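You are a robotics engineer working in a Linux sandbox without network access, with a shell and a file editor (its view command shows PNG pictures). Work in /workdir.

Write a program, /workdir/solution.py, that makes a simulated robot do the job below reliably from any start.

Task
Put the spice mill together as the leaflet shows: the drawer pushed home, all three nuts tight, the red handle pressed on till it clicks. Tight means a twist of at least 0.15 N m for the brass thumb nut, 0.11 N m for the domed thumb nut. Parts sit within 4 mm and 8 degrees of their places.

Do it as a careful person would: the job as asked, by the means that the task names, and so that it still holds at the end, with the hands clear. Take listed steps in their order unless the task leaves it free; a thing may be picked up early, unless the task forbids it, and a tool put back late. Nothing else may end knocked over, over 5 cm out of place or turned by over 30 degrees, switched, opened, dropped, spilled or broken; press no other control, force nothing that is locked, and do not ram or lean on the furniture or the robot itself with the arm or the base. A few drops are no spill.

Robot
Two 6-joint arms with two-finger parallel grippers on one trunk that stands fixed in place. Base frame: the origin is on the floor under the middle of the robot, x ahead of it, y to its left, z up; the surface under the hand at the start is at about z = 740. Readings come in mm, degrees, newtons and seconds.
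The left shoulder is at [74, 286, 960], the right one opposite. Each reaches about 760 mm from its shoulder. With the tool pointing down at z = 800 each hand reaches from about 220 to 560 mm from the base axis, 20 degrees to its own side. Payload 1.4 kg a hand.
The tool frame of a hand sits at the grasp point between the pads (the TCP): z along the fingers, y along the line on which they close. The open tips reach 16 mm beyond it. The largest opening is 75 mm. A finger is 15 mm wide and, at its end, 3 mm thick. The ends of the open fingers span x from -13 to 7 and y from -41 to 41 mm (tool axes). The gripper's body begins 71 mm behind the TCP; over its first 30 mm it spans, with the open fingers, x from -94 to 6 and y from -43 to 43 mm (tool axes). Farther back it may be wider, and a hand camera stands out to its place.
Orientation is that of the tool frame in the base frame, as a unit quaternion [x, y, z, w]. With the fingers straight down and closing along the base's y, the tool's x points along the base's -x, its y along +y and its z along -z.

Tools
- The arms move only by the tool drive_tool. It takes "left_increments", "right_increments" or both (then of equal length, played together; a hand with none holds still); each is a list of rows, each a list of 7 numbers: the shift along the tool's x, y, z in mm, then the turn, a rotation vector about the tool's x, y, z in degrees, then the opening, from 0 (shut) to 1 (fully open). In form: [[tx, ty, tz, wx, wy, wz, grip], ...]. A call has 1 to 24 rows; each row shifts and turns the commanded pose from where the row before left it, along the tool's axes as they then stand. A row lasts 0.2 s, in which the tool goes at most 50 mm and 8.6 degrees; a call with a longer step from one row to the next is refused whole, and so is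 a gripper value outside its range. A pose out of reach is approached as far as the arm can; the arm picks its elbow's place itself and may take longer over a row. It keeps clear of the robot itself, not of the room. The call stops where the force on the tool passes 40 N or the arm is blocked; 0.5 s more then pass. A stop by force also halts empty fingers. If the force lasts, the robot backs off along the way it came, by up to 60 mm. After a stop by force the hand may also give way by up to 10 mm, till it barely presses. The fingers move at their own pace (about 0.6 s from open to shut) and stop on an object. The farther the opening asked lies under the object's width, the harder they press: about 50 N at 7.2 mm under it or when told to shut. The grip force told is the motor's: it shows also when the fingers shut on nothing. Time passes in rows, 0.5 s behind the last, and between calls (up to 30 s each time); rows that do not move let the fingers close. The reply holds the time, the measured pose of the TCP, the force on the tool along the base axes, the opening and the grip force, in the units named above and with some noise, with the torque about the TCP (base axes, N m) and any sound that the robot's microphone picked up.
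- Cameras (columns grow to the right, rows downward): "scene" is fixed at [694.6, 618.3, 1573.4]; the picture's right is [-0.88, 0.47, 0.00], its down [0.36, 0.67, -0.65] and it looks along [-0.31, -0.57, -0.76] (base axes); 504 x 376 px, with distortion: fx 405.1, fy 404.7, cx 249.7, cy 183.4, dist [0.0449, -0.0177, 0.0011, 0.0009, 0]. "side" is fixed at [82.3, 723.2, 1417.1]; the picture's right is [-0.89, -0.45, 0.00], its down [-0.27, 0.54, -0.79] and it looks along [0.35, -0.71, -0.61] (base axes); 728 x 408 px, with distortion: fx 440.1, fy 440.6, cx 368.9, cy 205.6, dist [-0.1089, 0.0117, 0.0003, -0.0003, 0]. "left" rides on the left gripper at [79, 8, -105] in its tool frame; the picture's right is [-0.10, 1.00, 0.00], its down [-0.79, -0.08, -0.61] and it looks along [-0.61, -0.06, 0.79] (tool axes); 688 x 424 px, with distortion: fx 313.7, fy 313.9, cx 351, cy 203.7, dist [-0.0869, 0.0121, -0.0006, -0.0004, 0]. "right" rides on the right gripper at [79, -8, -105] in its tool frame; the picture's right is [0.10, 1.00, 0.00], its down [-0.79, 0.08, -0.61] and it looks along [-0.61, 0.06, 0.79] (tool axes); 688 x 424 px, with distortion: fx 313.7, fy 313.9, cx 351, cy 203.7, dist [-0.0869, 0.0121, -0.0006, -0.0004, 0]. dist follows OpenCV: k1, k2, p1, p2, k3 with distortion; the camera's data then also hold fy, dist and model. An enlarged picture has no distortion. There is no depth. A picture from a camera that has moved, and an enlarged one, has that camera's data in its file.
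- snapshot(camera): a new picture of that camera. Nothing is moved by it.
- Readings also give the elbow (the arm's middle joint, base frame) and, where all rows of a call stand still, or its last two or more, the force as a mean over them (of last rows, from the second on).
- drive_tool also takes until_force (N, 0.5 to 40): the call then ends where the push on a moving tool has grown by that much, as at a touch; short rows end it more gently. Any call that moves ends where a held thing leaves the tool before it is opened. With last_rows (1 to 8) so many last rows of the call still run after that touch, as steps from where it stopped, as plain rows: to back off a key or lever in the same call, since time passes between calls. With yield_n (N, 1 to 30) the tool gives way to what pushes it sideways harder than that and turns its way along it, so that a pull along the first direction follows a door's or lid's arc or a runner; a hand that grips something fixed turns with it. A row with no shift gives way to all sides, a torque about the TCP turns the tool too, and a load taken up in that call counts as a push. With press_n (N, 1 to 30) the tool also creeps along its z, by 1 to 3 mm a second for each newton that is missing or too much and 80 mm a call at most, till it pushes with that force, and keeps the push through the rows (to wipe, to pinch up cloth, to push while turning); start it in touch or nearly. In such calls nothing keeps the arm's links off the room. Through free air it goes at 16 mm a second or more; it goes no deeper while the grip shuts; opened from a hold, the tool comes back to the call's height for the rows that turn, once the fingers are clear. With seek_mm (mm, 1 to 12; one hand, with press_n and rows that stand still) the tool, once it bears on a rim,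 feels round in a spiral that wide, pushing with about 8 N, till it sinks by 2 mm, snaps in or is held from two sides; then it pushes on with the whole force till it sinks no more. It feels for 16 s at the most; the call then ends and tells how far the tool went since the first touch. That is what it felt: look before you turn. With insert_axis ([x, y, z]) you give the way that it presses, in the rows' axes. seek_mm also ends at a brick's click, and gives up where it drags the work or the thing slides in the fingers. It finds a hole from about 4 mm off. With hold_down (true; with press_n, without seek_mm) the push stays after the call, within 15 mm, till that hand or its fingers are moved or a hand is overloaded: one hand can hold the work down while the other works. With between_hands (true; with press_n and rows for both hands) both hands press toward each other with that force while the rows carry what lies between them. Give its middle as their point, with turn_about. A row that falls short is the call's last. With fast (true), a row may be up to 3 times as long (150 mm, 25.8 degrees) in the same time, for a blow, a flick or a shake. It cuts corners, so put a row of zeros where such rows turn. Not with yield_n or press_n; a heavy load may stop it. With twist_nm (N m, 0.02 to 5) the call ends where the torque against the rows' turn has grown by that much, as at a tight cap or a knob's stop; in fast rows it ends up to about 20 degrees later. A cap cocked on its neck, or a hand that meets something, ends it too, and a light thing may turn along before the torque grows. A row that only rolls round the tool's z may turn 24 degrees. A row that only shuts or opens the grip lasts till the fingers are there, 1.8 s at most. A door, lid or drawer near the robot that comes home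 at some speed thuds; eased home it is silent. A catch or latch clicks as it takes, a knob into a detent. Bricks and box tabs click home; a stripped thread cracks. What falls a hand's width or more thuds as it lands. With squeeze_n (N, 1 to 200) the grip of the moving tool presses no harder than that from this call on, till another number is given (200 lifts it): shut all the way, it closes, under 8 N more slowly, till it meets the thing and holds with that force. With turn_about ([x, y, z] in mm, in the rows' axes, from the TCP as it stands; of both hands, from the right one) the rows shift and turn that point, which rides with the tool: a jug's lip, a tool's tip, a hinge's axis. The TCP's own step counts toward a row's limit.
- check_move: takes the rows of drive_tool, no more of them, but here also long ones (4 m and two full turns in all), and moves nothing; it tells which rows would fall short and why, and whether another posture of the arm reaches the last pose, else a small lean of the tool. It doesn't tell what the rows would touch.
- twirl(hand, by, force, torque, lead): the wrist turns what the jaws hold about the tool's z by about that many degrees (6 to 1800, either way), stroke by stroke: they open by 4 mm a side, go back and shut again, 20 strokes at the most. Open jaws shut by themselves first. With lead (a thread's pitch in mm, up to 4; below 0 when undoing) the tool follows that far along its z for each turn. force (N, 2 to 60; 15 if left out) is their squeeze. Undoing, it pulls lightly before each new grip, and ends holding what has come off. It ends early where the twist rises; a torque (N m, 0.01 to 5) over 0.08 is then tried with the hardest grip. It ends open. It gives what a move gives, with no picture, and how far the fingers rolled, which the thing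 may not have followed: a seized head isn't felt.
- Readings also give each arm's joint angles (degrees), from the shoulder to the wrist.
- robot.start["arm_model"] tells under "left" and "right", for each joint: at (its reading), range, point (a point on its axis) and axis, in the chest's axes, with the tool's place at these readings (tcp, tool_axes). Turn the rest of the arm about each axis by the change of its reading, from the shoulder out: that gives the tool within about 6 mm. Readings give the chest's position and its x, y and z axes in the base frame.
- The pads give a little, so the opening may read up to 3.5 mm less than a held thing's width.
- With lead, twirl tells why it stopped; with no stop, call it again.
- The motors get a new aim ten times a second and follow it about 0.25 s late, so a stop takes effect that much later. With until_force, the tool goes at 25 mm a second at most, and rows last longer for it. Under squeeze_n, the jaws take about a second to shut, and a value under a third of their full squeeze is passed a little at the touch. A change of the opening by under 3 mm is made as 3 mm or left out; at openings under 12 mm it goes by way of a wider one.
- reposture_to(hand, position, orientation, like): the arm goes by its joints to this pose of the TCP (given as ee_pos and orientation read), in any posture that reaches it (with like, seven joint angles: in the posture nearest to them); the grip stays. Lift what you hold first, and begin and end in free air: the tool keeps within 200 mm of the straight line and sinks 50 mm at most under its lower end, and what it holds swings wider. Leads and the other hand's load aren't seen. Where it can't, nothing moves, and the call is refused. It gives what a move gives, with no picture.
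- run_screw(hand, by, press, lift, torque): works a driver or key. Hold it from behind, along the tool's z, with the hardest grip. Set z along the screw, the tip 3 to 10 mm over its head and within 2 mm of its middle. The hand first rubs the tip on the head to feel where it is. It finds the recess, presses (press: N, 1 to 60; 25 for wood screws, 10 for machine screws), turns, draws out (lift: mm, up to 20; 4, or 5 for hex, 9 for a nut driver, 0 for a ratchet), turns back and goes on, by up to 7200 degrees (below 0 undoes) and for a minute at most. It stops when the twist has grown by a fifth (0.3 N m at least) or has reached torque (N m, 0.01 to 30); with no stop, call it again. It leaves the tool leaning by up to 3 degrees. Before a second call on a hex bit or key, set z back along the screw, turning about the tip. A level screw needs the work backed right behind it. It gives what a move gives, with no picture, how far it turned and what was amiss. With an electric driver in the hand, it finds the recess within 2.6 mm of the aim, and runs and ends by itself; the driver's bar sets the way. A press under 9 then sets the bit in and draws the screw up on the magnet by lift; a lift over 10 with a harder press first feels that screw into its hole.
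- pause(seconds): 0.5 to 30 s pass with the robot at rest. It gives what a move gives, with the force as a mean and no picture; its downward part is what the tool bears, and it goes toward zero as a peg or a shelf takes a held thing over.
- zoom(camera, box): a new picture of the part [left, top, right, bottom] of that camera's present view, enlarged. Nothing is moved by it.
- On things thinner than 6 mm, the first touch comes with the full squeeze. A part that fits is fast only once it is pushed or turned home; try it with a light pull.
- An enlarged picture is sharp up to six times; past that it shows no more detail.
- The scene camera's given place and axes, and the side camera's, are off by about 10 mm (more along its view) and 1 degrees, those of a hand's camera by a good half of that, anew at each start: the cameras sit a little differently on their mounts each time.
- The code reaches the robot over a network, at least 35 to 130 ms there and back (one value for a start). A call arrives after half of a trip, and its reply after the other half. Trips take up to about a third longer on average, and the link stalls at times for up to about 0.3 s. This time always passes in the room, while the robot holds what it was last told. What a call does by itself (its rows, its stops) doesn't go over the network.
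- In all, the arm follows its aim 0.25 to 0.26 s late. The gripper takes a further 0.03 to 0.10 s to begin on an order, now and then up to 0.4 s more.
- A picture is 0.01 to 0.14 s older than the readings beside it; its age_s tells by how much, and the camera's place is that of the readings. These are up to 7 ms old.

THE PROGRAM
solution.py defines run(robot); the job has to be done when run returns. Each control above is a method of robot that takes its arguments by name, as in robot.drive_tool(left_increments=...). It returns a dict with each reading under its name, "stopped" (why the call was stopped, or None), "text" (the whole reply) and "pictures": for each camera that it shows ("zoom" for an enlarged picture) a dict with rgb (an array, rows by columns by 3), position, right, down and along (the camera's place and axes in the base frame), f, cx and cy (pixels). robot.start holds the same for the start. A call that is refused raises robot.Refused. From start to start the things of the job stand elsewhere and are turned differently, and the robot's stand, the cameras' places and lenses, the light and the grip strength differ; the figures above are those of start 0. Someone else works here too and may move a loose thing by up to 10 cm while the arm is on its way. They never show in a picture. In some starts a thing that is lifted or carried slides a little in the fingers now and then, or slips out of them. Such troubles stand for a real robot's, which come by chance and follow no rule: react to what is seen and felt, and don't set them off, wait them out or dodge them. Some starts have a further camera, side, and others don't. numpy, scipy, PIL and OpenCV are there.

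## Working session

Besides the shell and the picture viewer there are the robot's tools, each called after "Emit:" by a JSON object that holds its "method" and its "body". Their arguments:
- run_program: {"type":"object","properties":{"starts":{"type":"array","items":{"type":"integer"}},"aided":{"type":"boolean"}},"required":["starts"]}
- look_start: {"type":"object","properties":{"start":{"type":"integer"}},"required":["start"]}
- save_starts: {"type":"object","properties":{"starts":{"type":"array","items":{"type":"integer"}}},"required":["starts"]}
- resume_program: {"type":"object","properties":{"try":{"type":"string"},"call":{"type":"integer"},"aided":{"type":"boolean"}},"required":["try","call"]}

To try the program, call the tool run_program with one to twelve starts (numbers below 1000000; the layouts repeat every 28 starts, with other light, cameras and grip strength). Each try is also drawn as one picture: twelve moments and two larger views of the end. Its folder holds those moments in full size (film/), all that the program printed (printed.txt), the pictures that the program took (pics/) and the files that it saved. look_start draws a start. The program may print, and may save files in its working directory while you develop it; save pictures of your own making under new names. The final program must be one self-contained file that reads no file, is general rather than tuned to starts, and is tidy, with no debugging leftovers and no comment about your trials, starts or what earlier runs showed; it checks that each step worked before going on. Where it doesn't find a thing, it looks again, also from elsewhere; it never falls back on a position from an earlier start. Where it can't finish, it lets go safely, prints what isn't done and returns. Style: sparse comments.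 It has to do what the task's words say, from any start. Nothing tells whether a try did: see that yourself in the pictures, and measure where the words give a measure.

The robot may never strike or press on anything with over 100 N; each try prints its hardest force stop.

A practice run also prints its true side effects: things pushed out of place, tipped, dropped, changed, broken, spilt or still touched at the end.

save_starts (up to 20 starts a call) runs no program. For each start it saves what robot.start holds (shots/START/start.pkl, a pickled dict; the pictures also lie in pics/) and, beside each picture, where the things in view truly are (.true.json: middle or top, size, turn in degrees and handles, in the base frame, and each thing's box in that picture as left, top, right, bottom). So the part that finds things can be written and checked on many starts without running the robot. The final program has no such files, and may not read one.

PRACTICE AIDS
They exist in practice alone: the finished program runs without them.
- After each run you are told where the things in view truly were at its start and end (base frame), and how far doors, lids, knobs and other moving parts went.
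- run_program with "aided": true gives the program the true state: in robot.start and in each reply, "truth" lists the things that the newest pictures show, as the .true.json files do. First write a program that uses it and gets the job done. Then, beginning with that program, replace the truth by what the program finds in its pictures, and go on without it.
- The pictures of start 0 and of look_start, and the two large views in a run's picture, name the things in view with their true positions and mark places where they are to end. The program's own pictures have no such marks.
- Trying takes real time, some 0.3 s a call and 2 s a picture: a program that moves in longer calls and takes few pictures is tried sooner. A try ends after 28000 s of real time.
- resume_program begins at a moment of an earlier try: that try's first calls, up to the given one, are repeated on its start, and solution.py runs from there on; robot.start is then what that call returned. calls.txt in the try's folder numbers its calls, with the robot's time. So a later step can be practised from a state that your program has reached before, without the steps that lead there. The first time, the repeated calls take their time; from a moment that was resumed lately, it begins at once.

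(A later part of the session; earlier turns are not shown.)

```bash
cd /workdir; ls; cat mk.sh; wc -l src/*.py dev/*.py; cat src/a_core.py
```

```text
__pycache__
dev
dm.py
mk.sh
mont.py
pics
runs
shots
solution.py
src
start0
tt.py
#!/bin/sh
cd /workdir; cat src/*.py dev/rec.py dev/aid.py dev/dbg.py dev/$1.py > solution.py; python3 -m py_compile solution.py
   386 src/a_core.py
   108 src/b_calib.py
   172 src/c_fit.py
   143 src/d_shapes.py
   210 src/e_bench.py
    71 src/f_sight.py
   137 src/g_handle.py
   172 src/h_job.py
     8 dev/acc.py
     9 dev/acc2.py
    22 dev/aid.py
    45 dev/ba.py
    40 dev/base.py
    38 dev/dbg.py
    38 dev/dry.py
    23 dev/e1.py
    24 dev/e2.py
    27 dev/e3.py
    48 dev/e4.py
    44 dev/e5.py
    16 dev/e6.py
     8 dev/f1.py
    28 dev/fit1.py
    23 dev/fit2.py
    16 dev/fric.py
    23 dev/kin.py
    51 dev/m_big.py
    19 dev/m_finger.py
    15 dev/m_round.py
    44 dev/meas.py
    34 dev/off.py
    10 dev/p1.py
    11 dev/prep.py
    12 dev/r1.py
    13 dev/r2.py
    28 dev/rec.py
    18 dev/replay.py
    53 dev/sfm.py
    16 dev/stiff.py
    14 dev/t1.py
    10 dev/t2.py
    14 dev/t3.py
    45 dev/t4.py
    13 dev/t5.py
    15 dev/t_.py
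    38 dev/v.py
  2352 total
"""Assembles the spice mill. Lengths are in mm, angles in degrees, poses are 4x4 matrices."""
import collections
import itertools

import cv2
import numpy as np
from scipy.spatial import cKDTree

TABLE = 740.0
UP = np.array([0.0, 0.0, 1.0])


class Trouble(Exception):
    """A step did not work out."""


# ---------------------------------------------------------------- geometry

def rot(v):
    return cv2.Rodrigues(np.radians(np.asarray(v, float)))[0]


def rotvec(R):
    return np.degrees(cv2.Rodrigues(np.ascontiguousarray(R[:3, :3]))[0].ravel())


def frame(p=(0, 0, 0), R=None):
    T = np.eye(4)
    T[:3, 3] = p
    if R is not None:
        T[:3, :3] = R
    return T


def shift(x=0.0, y=0.0, z=0.0):
    return frame((x, y, z))


def turn(x=0.0, y=0.0, z=0.0):
    return frame(R=rot((x, y, z)))


def twist(x):
    return frame(x[:3], rot(x[3:]))


def inv(T):
    return frame(-T[:3, :3].T @ T[:3, 3], T[:3, :3].T)


def apply(T, P):
    return np.asarray(P, float) @ T[:3, :3].T + T[:3, 3]


def moved(T, d):
    return frame(T[:3, 3] + d, T[:3, :3])


def blend(A, B, t):
    return frame(A[:3, 3] + t * (B[:3, 3] - A[:3, 3]), A[:3, :3] @ rot(t * rotvec(A[:3, :3].T @ B[:3, :3])))


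def norm(v):
    return float(np.linalg.norm(v))


def unit(v):
    return np.asarray(v, float) / np.maximum(np.linalg.norm(v, axis=-1, keepdims=True), 1e-9)


def wrap(a, period=360.0):
    return (a + period / 2) % period - period / 2


def heading(v):
    return float(np.degrees(np.arctan2(v[1], v[0])))


def direction(a):
    return np.array([np.cos(np.radians(a)), np.sin(np.radians(a)), 0.0])


def angle(u, v):
    return float(np.degrees(np.arccos(np.clip(unit(u) @ unit(v), -1, 1))))


def standing(p, yaw=0.0):
    return frame(p, rot((0, 0, yaw)))


def pointing(p, yaw, lean=0.0):
    """Tool pose with the fingers down, leaning towards yaw; the camera is on the other side."""
    return frame(p, rot((0, 0, yaw)) @ rot((0, 180 - lean, 0)))


def quaternion_matrix(q):
    v, s = np.array(q[:3], float), norm(q[:3])
    return rot(unit(v) * np.degrees(2 * np.arctan2(s, q[3])))


class Kinematics:
    """Closed-form model of one arm. Angles: azimuth, shoulder, elbow, wrist pitch, wrist yaw, roll."""

    def __init__(self, model, chest):
        point, at = np.array(model['point']) + chest, model['at']
        self.sign = np.sign(model['axis'][0][2])
        self.base = np.array([*point[0, :2], point[1, 2]])
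        self.out = norm(point[1, :2] - point[0, :2])
        self.upper, self.fore = norm(point[3] - point[1]), norm(point[4] - point[3])
        self.bend = at[1] + at[3] - angle(point[4] - point[3], UP)
        link = direction(self.sign * at[0]) * np.sin(np.radians(sum(at[1:5]))) + UP * np.cos(np.radians(sum(at[1:5])))
        self.link = (point[5] - point[4]) @ link
        self.tcp = np.array(model['tool_axes']) @ (np.array(model['tcp']) + chest - point[4] - self.link * link)
        self.tcp[1] = 0.0
        ends = np.array(model['range'])[[0, 1, 3, 4, 5, 6]] - np.array([0, 0, 0, 0, 90, 0])[:, None]
        self.limits = np.sort(ends * np.array([self.sign, 1, 1, 1, self.sign, self.sign])[:, None], axis=1)

    def plane(self, a):
        """Elbow, wrist pitch axis and wrist centre as (outwards, up) from the base."""
        t = np.radians([a[1], a[1] + a[2] - self.bend, a[1] + a[2] + a[3]])
        steps = np.c_[np.sin(t), np.cos(t)] * np.array([[self.upper], [self.fore], [self.link]])
        return np.cumsum(steps, axis=0) + (self.out, 0)

    def forward(self, a):
        r, z = self.plane(a)[2]
        R = rot((0, 0, a[0])) @ rot((0, a[1] + a[2] + a[3], 0)) @ rot((a[4], 0, 0)) @ rot((0, 0, a[5]))
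        return frame(self.base + r * direction(a[0]) + z * UP + R @ self.tcp, R)

    def inverse(self, T):
        w = T[:3, 3] - T[:3, :3] @ self.tcp - self.base
        azimuth = heading(w)
        R = rot((0, 0, -azimuth)) @ T[:3, :3]
        pitch = np.arctan2(R[0, 2], R[2, 2]) % (2 * np.pi)
        r, z = norm(w[:2]) - self.out - self.link * np.sin(pitch), w[2] - self.link * np.cos(pitch)
        c = (r * r + z * z - self.upper ** 2 - self.fore ** 2) / (2 * self.upper * self.fore)
        if abs(c) > 1:
            return None
        elbow = np.arccos(c)
        shoulder = np.arctan2(r, z) - np.arctan2(self.fore * np.sin(elbow), self.upper + self.fore * c)
        shoulder, elbow, pitch, yaw, roll = np.degrees(
            [shoulder, elbow, pitch, -np.arcsin(np.clip(R[1, 2], -1, 1)), np.arctan2(R[1, 0], R[1, 1])])
        return np.array([azimuth, shoulder, elbow + self.bend, pitch - shoulder - elbow - self.bend, yaw, roll])

    def slack(self, a):
        """Degrees to the nearest joint limit or to a stretched elbow."""
        return min((a - self.limits[:, 0]).min(), (self.limits[:, 1] - a).min(), a[2] - self.bend - 18)

    def levers(self, a):
        """Levers by which the arm's weight bends its joints."""
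        elbow, pitch, wrist = self.plane(a)[:, 0]
        pitch_sine, yaw_sine = np.sin(np.radians([a[1] + a[2] + a[3], a[4]]))
        hand = wrist + 45 * pitch_sine
        sideways = yaw_sine * np.cos(np.radians(a[1] + a[2] + a[3]))
        return np.array([0, (elbow + pitch - 500) / 500, (hand - elbow - 250) / 250, (hand - pitch) / 100, sideways, 0])


# ---------------------------------------------------------------- pictures

def gradient_tensor(image):
    """Squared relative colour gradient: its two doubled-angle parts and its size."""
    scale = 1 / (4 * (image.mean(2, keepdims=True) + 40))
    gx, gy = cv2.Sobel(image, -1, 1, 0) * scale, cv2.Sobel(image, -1, 0, 1) * scale
    return np.dstack([(gx * gx - gy * gy).sum(2), 2 * (gx * gy).sum(2), (gx * gx + gy * gy).sum(2)])


class View:
    """A picture and the pose of the camera that took it."""

    def __init__(self, picture):
        self.rgb = picture['rgb']
        self.size = np.array(self.rgb.shape[1::-1])
        self.f = np.array([picture['f'], picture.get('fy', picture['f'])])
        self.centre = np.array([picture['cx'], picture['cy']])
        self.dist = np.array(picture.get('dist', np.zeros(5)), float)
        u, _, vt = np.linalg.svd(np.array([picture['right'], picture['down'], picture['along']]).T)
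        self.pose = self.given = frame(picture['position'], u @ vt)
        self.blocks, self.levels, self.gradients = [], {}, {}

    def level(self, k):
        """The smoothed picture, halved k times."""
        if k not in self.levels:
            self.levels[k] = cv2.pyrDown(self.level(k - 1)) if k else cv2.GaussianBlur(self.rgb.astype(np.float32), (0, 0), 0.7)
        return self.levels[k]

    def gradient(self, k):
        if k not in self.gradients:
            self.gradients[k] = gradient_tensor(self.level(k))
        return self.gradients[k]

    def project(self, P):
        d = apply(inv(self.pose), P)
        ahead = d[..., 2:] > 1
        p = d[..., :2] / np.where(ahead, d[..., 2:], 1)
        r2 = (p * p).sum(-1, keepdims=True)
        if self.dist.any():
            k1, k2, p1, p2 = self.dist[:4]
            p = p * (1 + k1 * r2 + k2 * r2 * r2 + 2 * (p @ (p2, p1))[..., None]) + r2 * (p2, p1)
        return np.where(ahead & (r2 < 2.5), p * self.f + self.centre, -1e4)

    def rays(self, uv):
        """Directions in the camera's own axes."""
        p = (np.asarray(uv, float).reshape(-1, 1, 2) - self.centre) / self.f
        p = cv2.undistortPointsIter(p, np.eye(3), self.dist, None, None, (3, 30, 1e-7))[:, 0]
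        return np.c_[p, np.ones(len(p))]

    def inside(self, uv, margin=0):
        return ((uv >= margin) & (uv <= self.size - 1 - margin)).all(-1)

    def clear(self, margin):
        """Mask of the pixels that lie at least so far from the gripper."""
        uv = np.mgrid[:self.size[1]:4, :self.size[0]:4][::-1].transpose(1, 2, 0) + 1.5
        covered = hidden(self.pose[:3, 3], apply(self.pose, 400 * self.rays(uv)), self.blocks).reshape(uv.shape[:2])
        return cv2.erode(cv2.resize(np.uint8(~covered), self.size), np.ones((2 * margin + 1,) * 2))

    def sample(self, image, uv):
        return cv2.remap(image, uv.astype(np.float32), None, cv2.INTER_LINEAR, borderMode=cv2.BORDER_REPLICATE)


# ---------------------------------------------------------------- one hand

SOFTNESS = np.array([0.72, 0.72, 0.72, 5.5, 5.5, 5.5])  # degrees for each N m
FRICTION = np.array([0.16, 0.27, 0.26, 0.22, 0.13, 0.15])  # degrees by which a moving joint trails


class Hand:
    """One arm with its gripper and camera. Poses going in and out are true ones, not readings."""

    def __init__(self, robot, name):
        self.robot, self.name, self.reply = robot, name, robot.start
        self.kin = Kinematics(robot.start['arm_model'][name], np.array(robot.start['chest position']))
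        self.offsets = np.zeros(6)
        self.sag = np.zeros(6)
        self.root = self.tip = np.eye(4)
        self.lens = View(robot.start['pictures'][name])
        self.camera = self.nominal = inv(self.reading) @ self.lens.given
        self.lead, self.trim, self.bears, self.lever = np.zeros(6), np.zeros(6), np.zeros(3), np.zeros(3)
        self.restart()
        self.grip = 1.0
        self.part = self.load = None

    @property
    def reading(self):
        return frame(self.reply[self.name + '_ee_pos'], quaternion_matrix(self.reply[self.name + '_orientation']))

    @property
    def pose(self):
        return self.true(self.reading)

    @property
    def width(self):
        return self.reply[self.name + '_grip_width']

    @property
    def force(self):
        return np.array(self.reply[self.name + '_contact_force'])

    def true(self, reading, play=0.0):
        a = self.kin.inverse(reading)
        return reading if a is None else self.pose_at(a + (0, 0, 0, 0, play, 0))

    def pose_at(self, a):
        return self.root @ self.kin.forward(a + self.offsets + self.sag * self.kin.levers(a)) @ self.tip

    def angles(self, T):
        """The joint readings at which the tool is truly at T, or None."""
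        a = self.kin.inverse(inv(self.root) @ T @ inv(self.tip))
        return None if a is None else a - self.offsets - self.sag * self.kin.levers(a - self.offsets)

    def slack(self, T):
        a = self.angles(T)
        return -99.0 if a is None else self.kin.slack(a)

    def reach(self, T):
        a = self.angles(T)
        if a is None:
            raise Trouble('a pose is out of the %s arm\'s reach' % self.name)
        return a

    def give(self, a):
        """How far the soft joints are bent by the force that the hand bears."""
        if not self.bears.any():
            return self.trim
        at = np.array([apply(self.kin.forward(a + e), self.lever) for e in (np.zeros(6), *np.eye(6) * 0.1)])
        return self.trim + SOFTNESS * (np.degrees((at[1:] - at[0]) * 10) @ self.bears) / 1000

    def call(self, control, **arguments):
        self.reply = getattr(self.robot, control)(**arguments)
        return self.reply

    def drive(self, path, lead=True, grips=None, **options):
        """Plays one row for each set of joint angles, allowing for friction and load. Returns why it stopped, if it did."""
        rows, most = [], 20 if options.get('fast') else 8.4
        for a, self.grip in zip(path, grips or [self.grip] * len(path)):
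            self.lead = np.clip(self.lead + 2 * (a - self.goal), -FRICTION, FRICTION) * lead
            self.goal, aim = a, self.kin.forward(a + self.lead - self.give(a))
            step = inv(self.aim) @ aim
            for k in range(int(max(norm(step[:3, 3]) / 48, norm(rotvec(step)) / most)) + 1, 0, -1):
                between = blend(self.aim, aim, 1 / k)
                step, self.aim = inv(self.aim) @ between, between
                rows.append([*map(float, step[:3, 3]), *map(float, rotvec(step)), float(self.grip)])
        for k in range(0, len(rows), 24):
            stopped = self.call('drive_tool', **{self.name + '_increments': rows[k:k + 24]}, **options)['stopped']
            if stopped:
                self.restart()
                return stopped
        return None

    def restart(self):
        """Takes up the command where the robot has left it."""
        self.aim = self.reading
        self.goal = self.kin.inverse(self.aim)

    def line(self, T, step=25.0, **options):
        """Moves straight to T and eases into it."""
        start = self.pose_at(self.goal)
        count = int(max(norm(T[:3, 3] - start[:3, 3]) / step, norm(rotvec(inv(start) @ T)) / 7)) + 1
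        shares = [*np.linspace(0, 1, count + 1)[1:-1], 1 - 0.3 / count, 1.0]
        return self.drive([self.reach(blend(start, T, t)) for t in shares], **options)

    def settle(self, T, tolerance=0.7, tries=3, swing=4.0):
        """Comes to rest at T. A dying sway shakes the joints out of their friction."""
        goal = self.reach(T)
        outwards = unit((T[:3, 3] - self.kin.base) * (1, 1, 0))
        sway = self.reach(moved(T, outwards * -1.1 + np.cross(UP, outwards) * 0.8 - UP * 0.3)) - goal
        for _ in range(tries):
            if norm(T[:3, 3] - self.pose[:3, 3]) < tolerance and norm(rotvec(inv(T) @ self.pose)) < 1:
                break
            self.drive([goal - sway * swing * k for k in (1, -0.82, 0.67, -0.55, 0.42, -0.32, 0.25, -0.15, 0.07, 0)], False)
            self.trim = np.clip(self.trim + 0.6 * (self.kin.inverse(self.reading) - goal), -1.5, 1.5)

    def bear(self, force=0.0, point=None):
        """From the next move on, allows for so much upward force at a point, which then rides with the tool."""
        self.bears = force * UP if np.isscalar(force) else force
        if point is not None:
            self.lever = apply(inv(self.pose), point)

    def fingers(self, width, **options):
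        self.grip = float(np.clip(width / 75, 0, 1))
        self.drive([self.goal] * 2, **options)
        return self.width

    def look(self, points=None, pad=6.0):
        """Takes a picture, enlarged round the given points if there are any."""
        if points is None:
            picture = self.robot.snapshot(camera=self.name)['pictures'][self.name]
        else:
            self.lens.pose = self.pose @ self.camera
            uv = self.lens.project(points)
            reach = pad * self.lens.f[0] / norm(np.mean(points, axis=0) - self.lens.pose[:3, 3])
            low, high = np.clip([uv.min(0) - reach, uv.max(0) + reach], 0, self.lens.size)
            half = self.lens.size / 2 * np.clip(((high - low) / self.lens.size).max(), 1 / 6, 0.98)
            middle = np.clip((low + high) / 2, half, self.lens.size - half)
            box = [int(round(v)) for v in (*(middle - half), *(middle + half))]
            picture = self.robot.zoom(camera=self.name, box=box)['pictures']['zoom']
        view = View(picture)
        view.hand, view.width, view.reading = self, self.width, view.given @ inv(self.nominal)
        return self.locate(view)

    def locate(self, view, pose=None):
        view.pose = self.true(view.reading) @ self.camera if pose is None else pose
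        view.tool = view.pose @ inv(self.camera)
        view.blocks = [gripper(view.width).at(view.tool)]
        return view

    def lifted(self, a, height):
        """Joint angles that raise the tool to a height, leaning it outwards only where it has to."""
        while self.pose_at(a)[2, 3] < height:
            b = self.angles(moved(self.pose_at(a), 12 * UP))
            a = b if b is not None and self.kin.slack(b) > min(2, self.kin.slack(a)) else a - (0, 1.5, 0, 0, 0, 0)
        return a

    def steps(self, path, size):
        """Joint angles along a path, so close that the tool goes no farther than size from one to the next."""
        found = []
        for a, b in zip(path, path[1:]):
            A, B = self.kin.forward(a), self.kin.forward(b)
            count = int(np.ceil(max(norm(B[:3, 3] - A[:3, 3]), 4.7 * np.abs(b - a).max(), 5 * norm(rotvec(inv(A) @ B))) / size))
            found += [a + (b - a) * (k + 1) / count for k in range(count)]
        return found

    def swing(self, path):
        """Moves through a list of joint angles."""
        way = [self.goal]
        way += self.steps(way + path, 38) or path[-1:]
        way.insert(-1, 0.3 * way[-2] + 0.7 * way[-1])
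        return self.drive(way[1:])
```

```bash
cd /workdir; cat src/b_calib.py src/c_fit.py
```

```text
# ---------------------------------------------------------------- self-calibration

def table_features(view):
    """Features of the picture as it would look from straight above: table places, rays and descriptors."""
    scale, reach = 0.9, 400
    ticks = np.arange(-reach, reach, scale)
    corner = view.pose[:2, 3] + 120 * unit(view.pose[:2, 2]) - reach
    x, y = np.meshgrid(ticks + reach + corner[0], ticks + reach + corner[1])
    uv = view.project(np.dstack([x, y, np.full_like(x, TABLE)]))
    clear = view.sample(view.clear(8), uv) * view.inside(uv)
    clear = cv2.erode(clear, np.ones((11, 11))) * (np.hypot(x - view.pose[0, 3], y - view.pose[1, 3]) < 460)
    grey = view.sample(np.log(cv2.cvtColor(view.rgb, cv2.COLOR_RGB2GRAY).astype(np.float32) + 10), uv)
    grey = cv2.GaussianBlur(grey, (0, 0), 1) - cv2.GaussianBlur(grey, (0, 0), 9)
    grey = (128 + 100 * np.tanh(grey / 0.06)).astype(np.uint8)
    sift = cv2.SIFT_create(2500, contrastThreshold=0.02)
    points = [cv2.KeyPoint(*at, size, 0, 0, octave) for at, (size, octave) in
              {k.pt: (k.size, k.octave) for k in sift.detect(grey, clear)}.items()]
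    points, descriptors = sift.compute(grey, points)
    xy = np.array([k.pt for k in points]) * scale + corner
    return xy, view.rays(view.project(np.c_[xy, np.full(len(xy), TABLE)])), descriptors


def match_views(views):
    """Pairs of rays that meet on the table: (first view, second view, first ray, second ray)."""
    features = [table_features(v) for v in views]
    random, found = np.random.default_rng(0), []
    for i, j in itertools.combinations(range(len(views)), 2):
        (xa, ra, da), (xb, rb, db) = features[i], features[j]
        near = np.hypot(*(xa.T[:, :, None] - xb.T[:, None]).astype(np.float32)) < (50 if views[i].hand is views[j].hand else 80)
        unlike = np.where(near, (da * da).sum(1)[:, None] + (db * db).sum(1) - 2 * da @ db.T, np.inf)
        best = np.argpartition(unlike, 1, axis=1)[:, :2]
        first, second = np.take_along_axis(unlike, best, 1).T
        a = np.flatnonzero((first < 0.56 * second) & np.isfinite(second))
        if len(a) < 15:
            continue
        agree = cv2.findHomography(xa[a], xb[best[a, 0]], cv2.RANSAC, 2.5)[1]
        if agree is not None and agree.sum() >= 15:
            a = random.permutation(a[agree.ravel() > 0])[:50]
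            found.append((np.full(len(a), i), np.full(len(a), j), ra[a], rb[best[a, 0]]))
    if len(found) < len(views):
        raise Trouble('the table shows too little to calibrate the arms on')
    return [np.concatenate(column) for column in zip(*found)]


def transfer_error(A, B, a, b, height):
    """How far each ray of A, followed to the table, misses its ray in B (pixels), and the other way round."""
    def miss(A, B, a, b):
        ray = np.einsum('nij,nj->ni', A[:, :3, :3], a)
        spot = A[:, :3, 3] + ray * (height - A[:, 2, 3:]) / ray[:, 2:]
        seen = np.einsum('nji,nj->ni', B[:, :3, :3], spot - B[:, :3, 3])
        return (seen[:, :2] / seen[:, 2:] - b[:, :2]) * 314
    return np.c_[miss(A, B, a, b), miss(B, A, b, a)]


def calibrate(hands, views):
    """Finds the joints' offsets and sag that make all views of the table agree."""
    first, second, a, b = match_views(views)
    count, own = len(views), 21
    spread = np.r_[np.tile([2, 1, 1, 1.5, 2.5, 3, 1, 0.5, 1, 0.15, 0.15, 0.01, 0.1, 0.06, 0.08, 3, 3, 3, 0.4, 0.8, 0.01], len(hands)),
                   np.tile([0.15, 0.25, 0.25, 0.25, 0.05, 0.05, 0.05], count)]
    extra = own * len(hands)

    def camera(x, k):
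        hand = views[k].hand
        mine, each = x[own * hands.index(hand):][:own], x[extra + 7 * k:][:7]
        hand.offsets, hand.tip = mine[:6], twist(mine[6:12])
        hand.sag = np.r_[0, mine[12:15] + (0.45, 0.25, 0.73), 0.9, 0]
        hand.root = frame(hand.kin.base) @ twist(mine[15:]) @ frame(-hand.kin.base)
        return hand.true(views[k].reading, each[0]) @ hand.camera @ twist(each[1:])

    x = np.zeros(len(spread))
    nudges = [twist(1e-3 * e) for e in np.eye(6)]
    for scale in (40, 20, 10, 6, 4, 3, 2, 1.5, 1.5, 1.5):
        poses = np.array([camera(x, k) for k in range(count)])
        chain = np.zeros((count, 6, len(x)))
        for k in range(count):
            start = own * hands.index(views[k].hand)
            for n in (*range(start, start + own), *range(extra + 7 * k, extra + 7 * k + 7)):
                change = inv(poses[k]) @ camera(x + 1e-2 * (np.arange(len(x)) == n), k)
                chain[k, :, n] = np.r_[change[:3, 3], rotvec(change)] * 1e2
        A, B = poses[first], poses[second]
        error = transfer_error(A, B, a, b, TABLE)
        slopes = np.stack([transfer_error(A @ d, B, a, b, TABLE) for d in nudges] +
                          [transfer_error(A, B @ d, a, b, TABLE) for d in nudges], axis=2)
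        slopes = (slopes - error[..., None]) * 1e3
        weight = 0.1 / (1 + (error ** 2).sum(1) / scale ** 2) ** 2
        index = np.c_[first[:, None] * 6 + np.arange(6), second[:, None] * 6 + np.arange(6)]
        H, g = np.zeros((6 * count, 6 * count)), np.zeros(6 * count)
        np.add.at(H, (index[:, :, None], index[:, None]), np.einsum('nki,nkj,n->nij', slopes, slopes, weight))
        np.add.at(g, index, np.einsum('nki,nk,n->ni', slopes, error, weight))
        chain = chain.reshape(6 * count, -1)
        x = x - np.linalg.solve(chain.T @ H @ chain + np.diag(spread ** -2.0), chain.T @ g + x / spread ** 2)
    for k, view in enumerate(views):
        view.hand.locate(view, camera(x, k))
    good = np.linalg.norm(error, axis=1) < 2.5
    note('calib', round(good.mean(), 2), good.sum(), x[:extra].reshape(2, -1), x[extra:].reshape(-1, 7).std(0))
    if good.mean() < 0.4:
        raise Trouble('the views of the table do not agree')


def find_mount(hand, view):
    """Finds where the camera sits from a picture of the open fingers. Tells whether they showed."""
    view.pose, view.blocks = hand.nominal, []
    fingers, seen = fit(Shape(*finger_pair(view.width), crease=180), [view], np.eye(4), (5, 4, 6, 0.4, 0.4, 0.4))
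    hand.camera = inv(fingers) @ hand.nominal
    return seen > 0.6


# ---------------------------------------------------------------- fitting shapes to pictures

def loft(rings, T=np.eye(4)):
    """Mesh through anticlockwise rings of points that run up the outside and down the inside."""
    count, sides = np.shape(rings)[:2]
    here = np.arange(count * sides)
    beside = here - here % sides + (here + 1) % sides
    faces = np.r_[np.c_[here, beside, beside + sides], np.c_[here, beside + sides, here + sides]]
    return apply(T, np.reshape(rings, (-1, 3))), faces % len(here)


def solid(rings, T=np.eye(4)):
    ends = [np.broadcast_to(np.mean(ring, axis=0), np.shape(ring)) for ring in (rings[0], rings[-1])]
    return loft([ends[0], *rings, ends[1]], T)


def lathe(profile, T=np.eye(4), sides=28):
    """Round mesh with the given (radius, height) profile."""
    circle = np.array([direction(360 * k / sides) for k in range(sides)]) * (1 + 3.3 / sides ** 2)
    return loft([circle * r + UP * z for r, z in profile], T)


def block(x, y, z, corner=0.0, inset=None, T=np.eye(4)):
    """Box with rounded upright edges. With insets, one for each height in z, its walls follow that profile."""
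    def ring(height, inset):
        radius = max(corner - inset, 0.01)
        return [(x[i] + (1 - 2 * i) * (inset + radius), y[j] + (1 - 2 * j) * (inset + radius), height) + radius * direction(90 * k + a)
                for k, (i, j) in enumerate(((1, 1), (0, 1), (0, 0), (1, 0))) for a in ((0, 30, 60, 90) if corner else (45,))]
    return solid([ring(*level) for level in zip(z, inset or (0, 0))], T)


class Shape:
    """A triangle mesh that knows which of its edges show from where."""

    def __init__(self, *pieces, crease=38):
        starts = np.cumsum([0] + [len(points) for points, _ in pieces])
        self.points = np.vstack([points for points, _ in pieces])
        faces = np.vstack([faces + start for (_, faces), start in zip(pieces, starts)])
        a, b, c = self.points[faces.T]
        normals = np.cross(b - a, c - a)
        real = np.linalg.norm(normals, axis=1) > 1e-6
        self.faces, self.normals = faces[real], unit(normals[real])
        ends = np.sort(self.faces[:, [0, 1, 1, 2, 2, 0]].reshape(-1, 2), axis=1)
        order = np.lexsort(ends.T)
        pair = np.flatnonzero((ends[order[1:]] == ends[order[:-1]]).all(1))
        self.edges, self.sides = ends[order[pair]], np.c_[order[pair], order[pair + 1]] // 3
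        self.sharp = np.prod(self.normals[self.sides], axis=1).sum(1) < np.cos(np.radians(crease))

    def at(self, T):
        return apply(T, self.points), self.faces

    def outline(self, eye, spacing):
        """Evenly spaced spots on the edges that face the eye: their edges' ends and how far along they lie."""
        facing = (((eye - self.points[self.faces[:, 0]]) * self.normals).sum(1) > 0)[self.sides]
        ends = self.edges[(facing[:, 0] != facing[:, 1]) | self.sharp & facing[:, 0]]
        a, b = unit(self.points[ends.T] - eye)
        length = np.r_[0, np.cumsum(np.linalg.norm(a - b, axis=1) + 1e-9)]
        spots = np.interp(np.arange(spacing / 2, length[-1], spacing), length, np.arange(len(length)))
        return ends[spots.astype(int)], (spots % 1)[:, None]


def hidden(eye, P, pieces):
    """Which of the points lie behind one of the meshes."""
    corners = np.vstack([points[faces] for points, faces in pieces]) - eye
    volume = np.linalg.det(corners)
    inverse = np.linalg.inv(corners[volume < -1e-3]).astype(np.float32)
    a, b, c = (P - eye).astype(np.float32) @ inverse.transpose(2, 1, 0)
    return ((np.minimum(np.minimum(a, b), c) >= 0) & (a + b + c > 1.004)).any(1)


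class Edges:
    """The spots on a shape's edges that a view should show."""

    def __init__(self, view, shape, T, others=(), spacing=6.0, most=400):
        eye = view.pose[:3, 3]
        self.view = view
        ends, share = shape.outline(apply(inv(T), eye), spacing / view.f[0])
        a, b = shape.points[ends.T]
        P = a + share * (b - a)
        keep = np.flatnonzero(view.inside(view.project(apply(T, P)), 4))
        keep = keep[::len(keep) // (2 * most) + 1]
        keep = keep[~hidden(eye, apply(T, P[keep]), [shape.at(T), *view.blocks, *others])]
        self.ends, self.share, self.P, self.along = ends[keep], share[keep], P[keep], unit(b - a)[keep]
        self.place(T)

    def place(self, T):
        self.uv = self.view.project(apply(T, self.P))
        self.tangent = unit(self.view.project(apply(T, self.P + 0.1 * self.along)) - self.uv)
        self.normal = self.tangent[:, ::-1] * (1, -1)

    def slopes(self, T):
        """Pixels by which each spot moves for each of the six small motions of the shape."""
        return np.stack([self.view.project(apply(T @ nudge, self.P)) - self.uv for nudge in NUDGES], axis=2) * 1e3

    def search(self, level, reach):
        """Colour steps across each spot: where they lie (pixels) and how clear they are (0 to 1)."""
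        size, t = 2 ** level, np.arange(-reach - 2, reach + 3)
        across = self.uv[:, None] / size + self.normal[:, None] * t[:, None]
        strip = sum(self.view.sample(self.view.level(level), across + s * self.tangent[:, None]) for s in (-2.5, -1.2, 0, 1.2, 2.5)) / 5
        step = np.linalg.norm(strip[:, 2:] - strip[:, :-2], axis=2)
        before, step, after = step[:, :-2], step[:, 1:-1], step[:, 2:]
        contrast = step / (strip[:, 2:-2].mean(2) + 40)
        clear = (step > before) * (step >= after) * contrast ** 2 / (contrast ** 2 + 0.09 ** 2)
        return size * (t[2:-2] + np.clip((after - before) / (2 * (2 * step - before - after) + 1e-6), -0.5, 0.5)), clear


NUDGES = [twist(1e-3 * e) for e in np.eye(6)]


def slide(edges, T, spread, level, count):
    """Different poses that line a shape up with the picture, sought by trial over its whole likely range."""
    gradient, some = edges.view.gradient(level), slice(None, None, len(edges.P) // 120 + 1)
    uv, normal = edges.uv[some, None] / 2 ** level, edges.normal[some, None].astype(np.float32)
    slopes = edges.slopes(T)[some] * spread / 2 ** level
    metric = np.einsum('nij,nik->jk', slopes, slopes) / len(uv)
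    jitter = np.linalg.cholesky(np.linalg.inv(metric + 4 * np.eye(6))).T
    random = np.random.default_rng(0)
    steps = random.normal(size=(4000, 6)) * random.uniform(0.3, 1.5, (4000, 1))
    for size in (2.0, 1.2, 0.7, 0.0):
        score = edge_strength(edges.view.sample(gradient, uv + (slopes @ steps.T).transpose(0, 2, 1)), normal).mean(0)
        ranked, best = steps[np.argsort(0.004 * (steps ** 2).sum(1) - score)], []
        while len(ranked) and len(best) < (40 if size else count):
            best.append(ranked[0])
            ranked = ranked[((ranked - ranked[0]) @ metric * (ranked - ranked[0])).sum(1) > (1 if size else 4)]
        steps = np.r_[best, np.repeat(best, 25, axis=0) + size * random.normal(size=(25 * len(best), 6)) @ jitter]
    return [T @ twist(step * spread) for step in best]


def edge_strength(gradient, normal):
    """How clearly (0 to 1) a picture's gradient shows an edge with this normal."""
    x, y = normal[..., 0], normal[..., 1]
    power = np.maximum(gradient[..., 0] * (x * x - y * y) + gradient[..., 1] * 2 * x * y - 0.5 * gradient[..., 2], 0)
    return power / (power + 0.002 + 0.2 * gradient[..., 2])


def snap(shape, views, guess, T, spread, others, levels):
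    """Draws a shape onto the nearest edges. Returns its pose and the share of its edges that show there."""
    for level in levels:
        found = [e for e in (Edges(view, shape, T, others) for view in views) if len(e.P)]
        if not found:
            return T, 0.0
        across = np.vstack([np.einsum('nij,ni->nj', e.slopes(T), e.normal) for e in found])
        places, clear = (np.vstack(column) for column in zip(*(e.search(level, 6) for e in found)))
        off = inv(guess) @ T
        off, x = np.r_[off[:3, 3], rotvec(off)], np.zeros(6)
        for blur in np.array([2.5, 2.5, 2, 1.5, 1.2, 1, 0.8, 0.8]) * 2 ** level:
            near = clear * np.exp(-0.5 * ((places - (across @ x)[:, None]) / blur) ** 2)
            weight = near / (near.sum(1, keepdims=True) + 0.15) * 0.1 / blur ** 2
            x = np.linalg.solve(across.T * weight.sum(1) @ across + np.diag(spread ** -2), across.T @ (weight * places).sum(1) - off / spread ** 2)
        T = T @ twist(x)
    return T, float((clear * np.exp(-0.5 * ((places - (across @ x)[:, None]) / 1.3) ** 2)).max(1).mean())


def fit(shape, views, guess, spread, others=(), tries=3):
    """Pose of a shape from its edges in the views, and the share of them that show.
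    Spread tells how far it may lie from the guess, in its own axes."""
    spread, edges = np.array(spread, float), Edges(views[-1], shape, guess, others)
    if len(edges.P) < 12:
        return guess, 0.0
    top = int(np.clip(np.log2(np.ptp(edges.uv, axis=0).max() / 45), 0, 2))
    starts = [guess] + (slide(edges, guess, spread, top, tries) if tries else [])
    T = max((snap(shape, views, guess, T, spread, others, (top, max(top - 1, 0))) for T in starts), key=lambda found: found[1])[0]
    return snap(shape, views, guess, T, spread, others, (0, 0))


def refit(pieces, views, pivot, spread, others=(), tries=3):
    """The motion that brings meshes onto their edges in the views. Spread is given in the pivot's axes."""
    shape = Shape(*[(apply(inv(pivot), points), faces) for points, faces in pieces])
    T, seen = fit(shape, views, pivot, spread, others, tries)
    return T @ inv(pivot), seen
```

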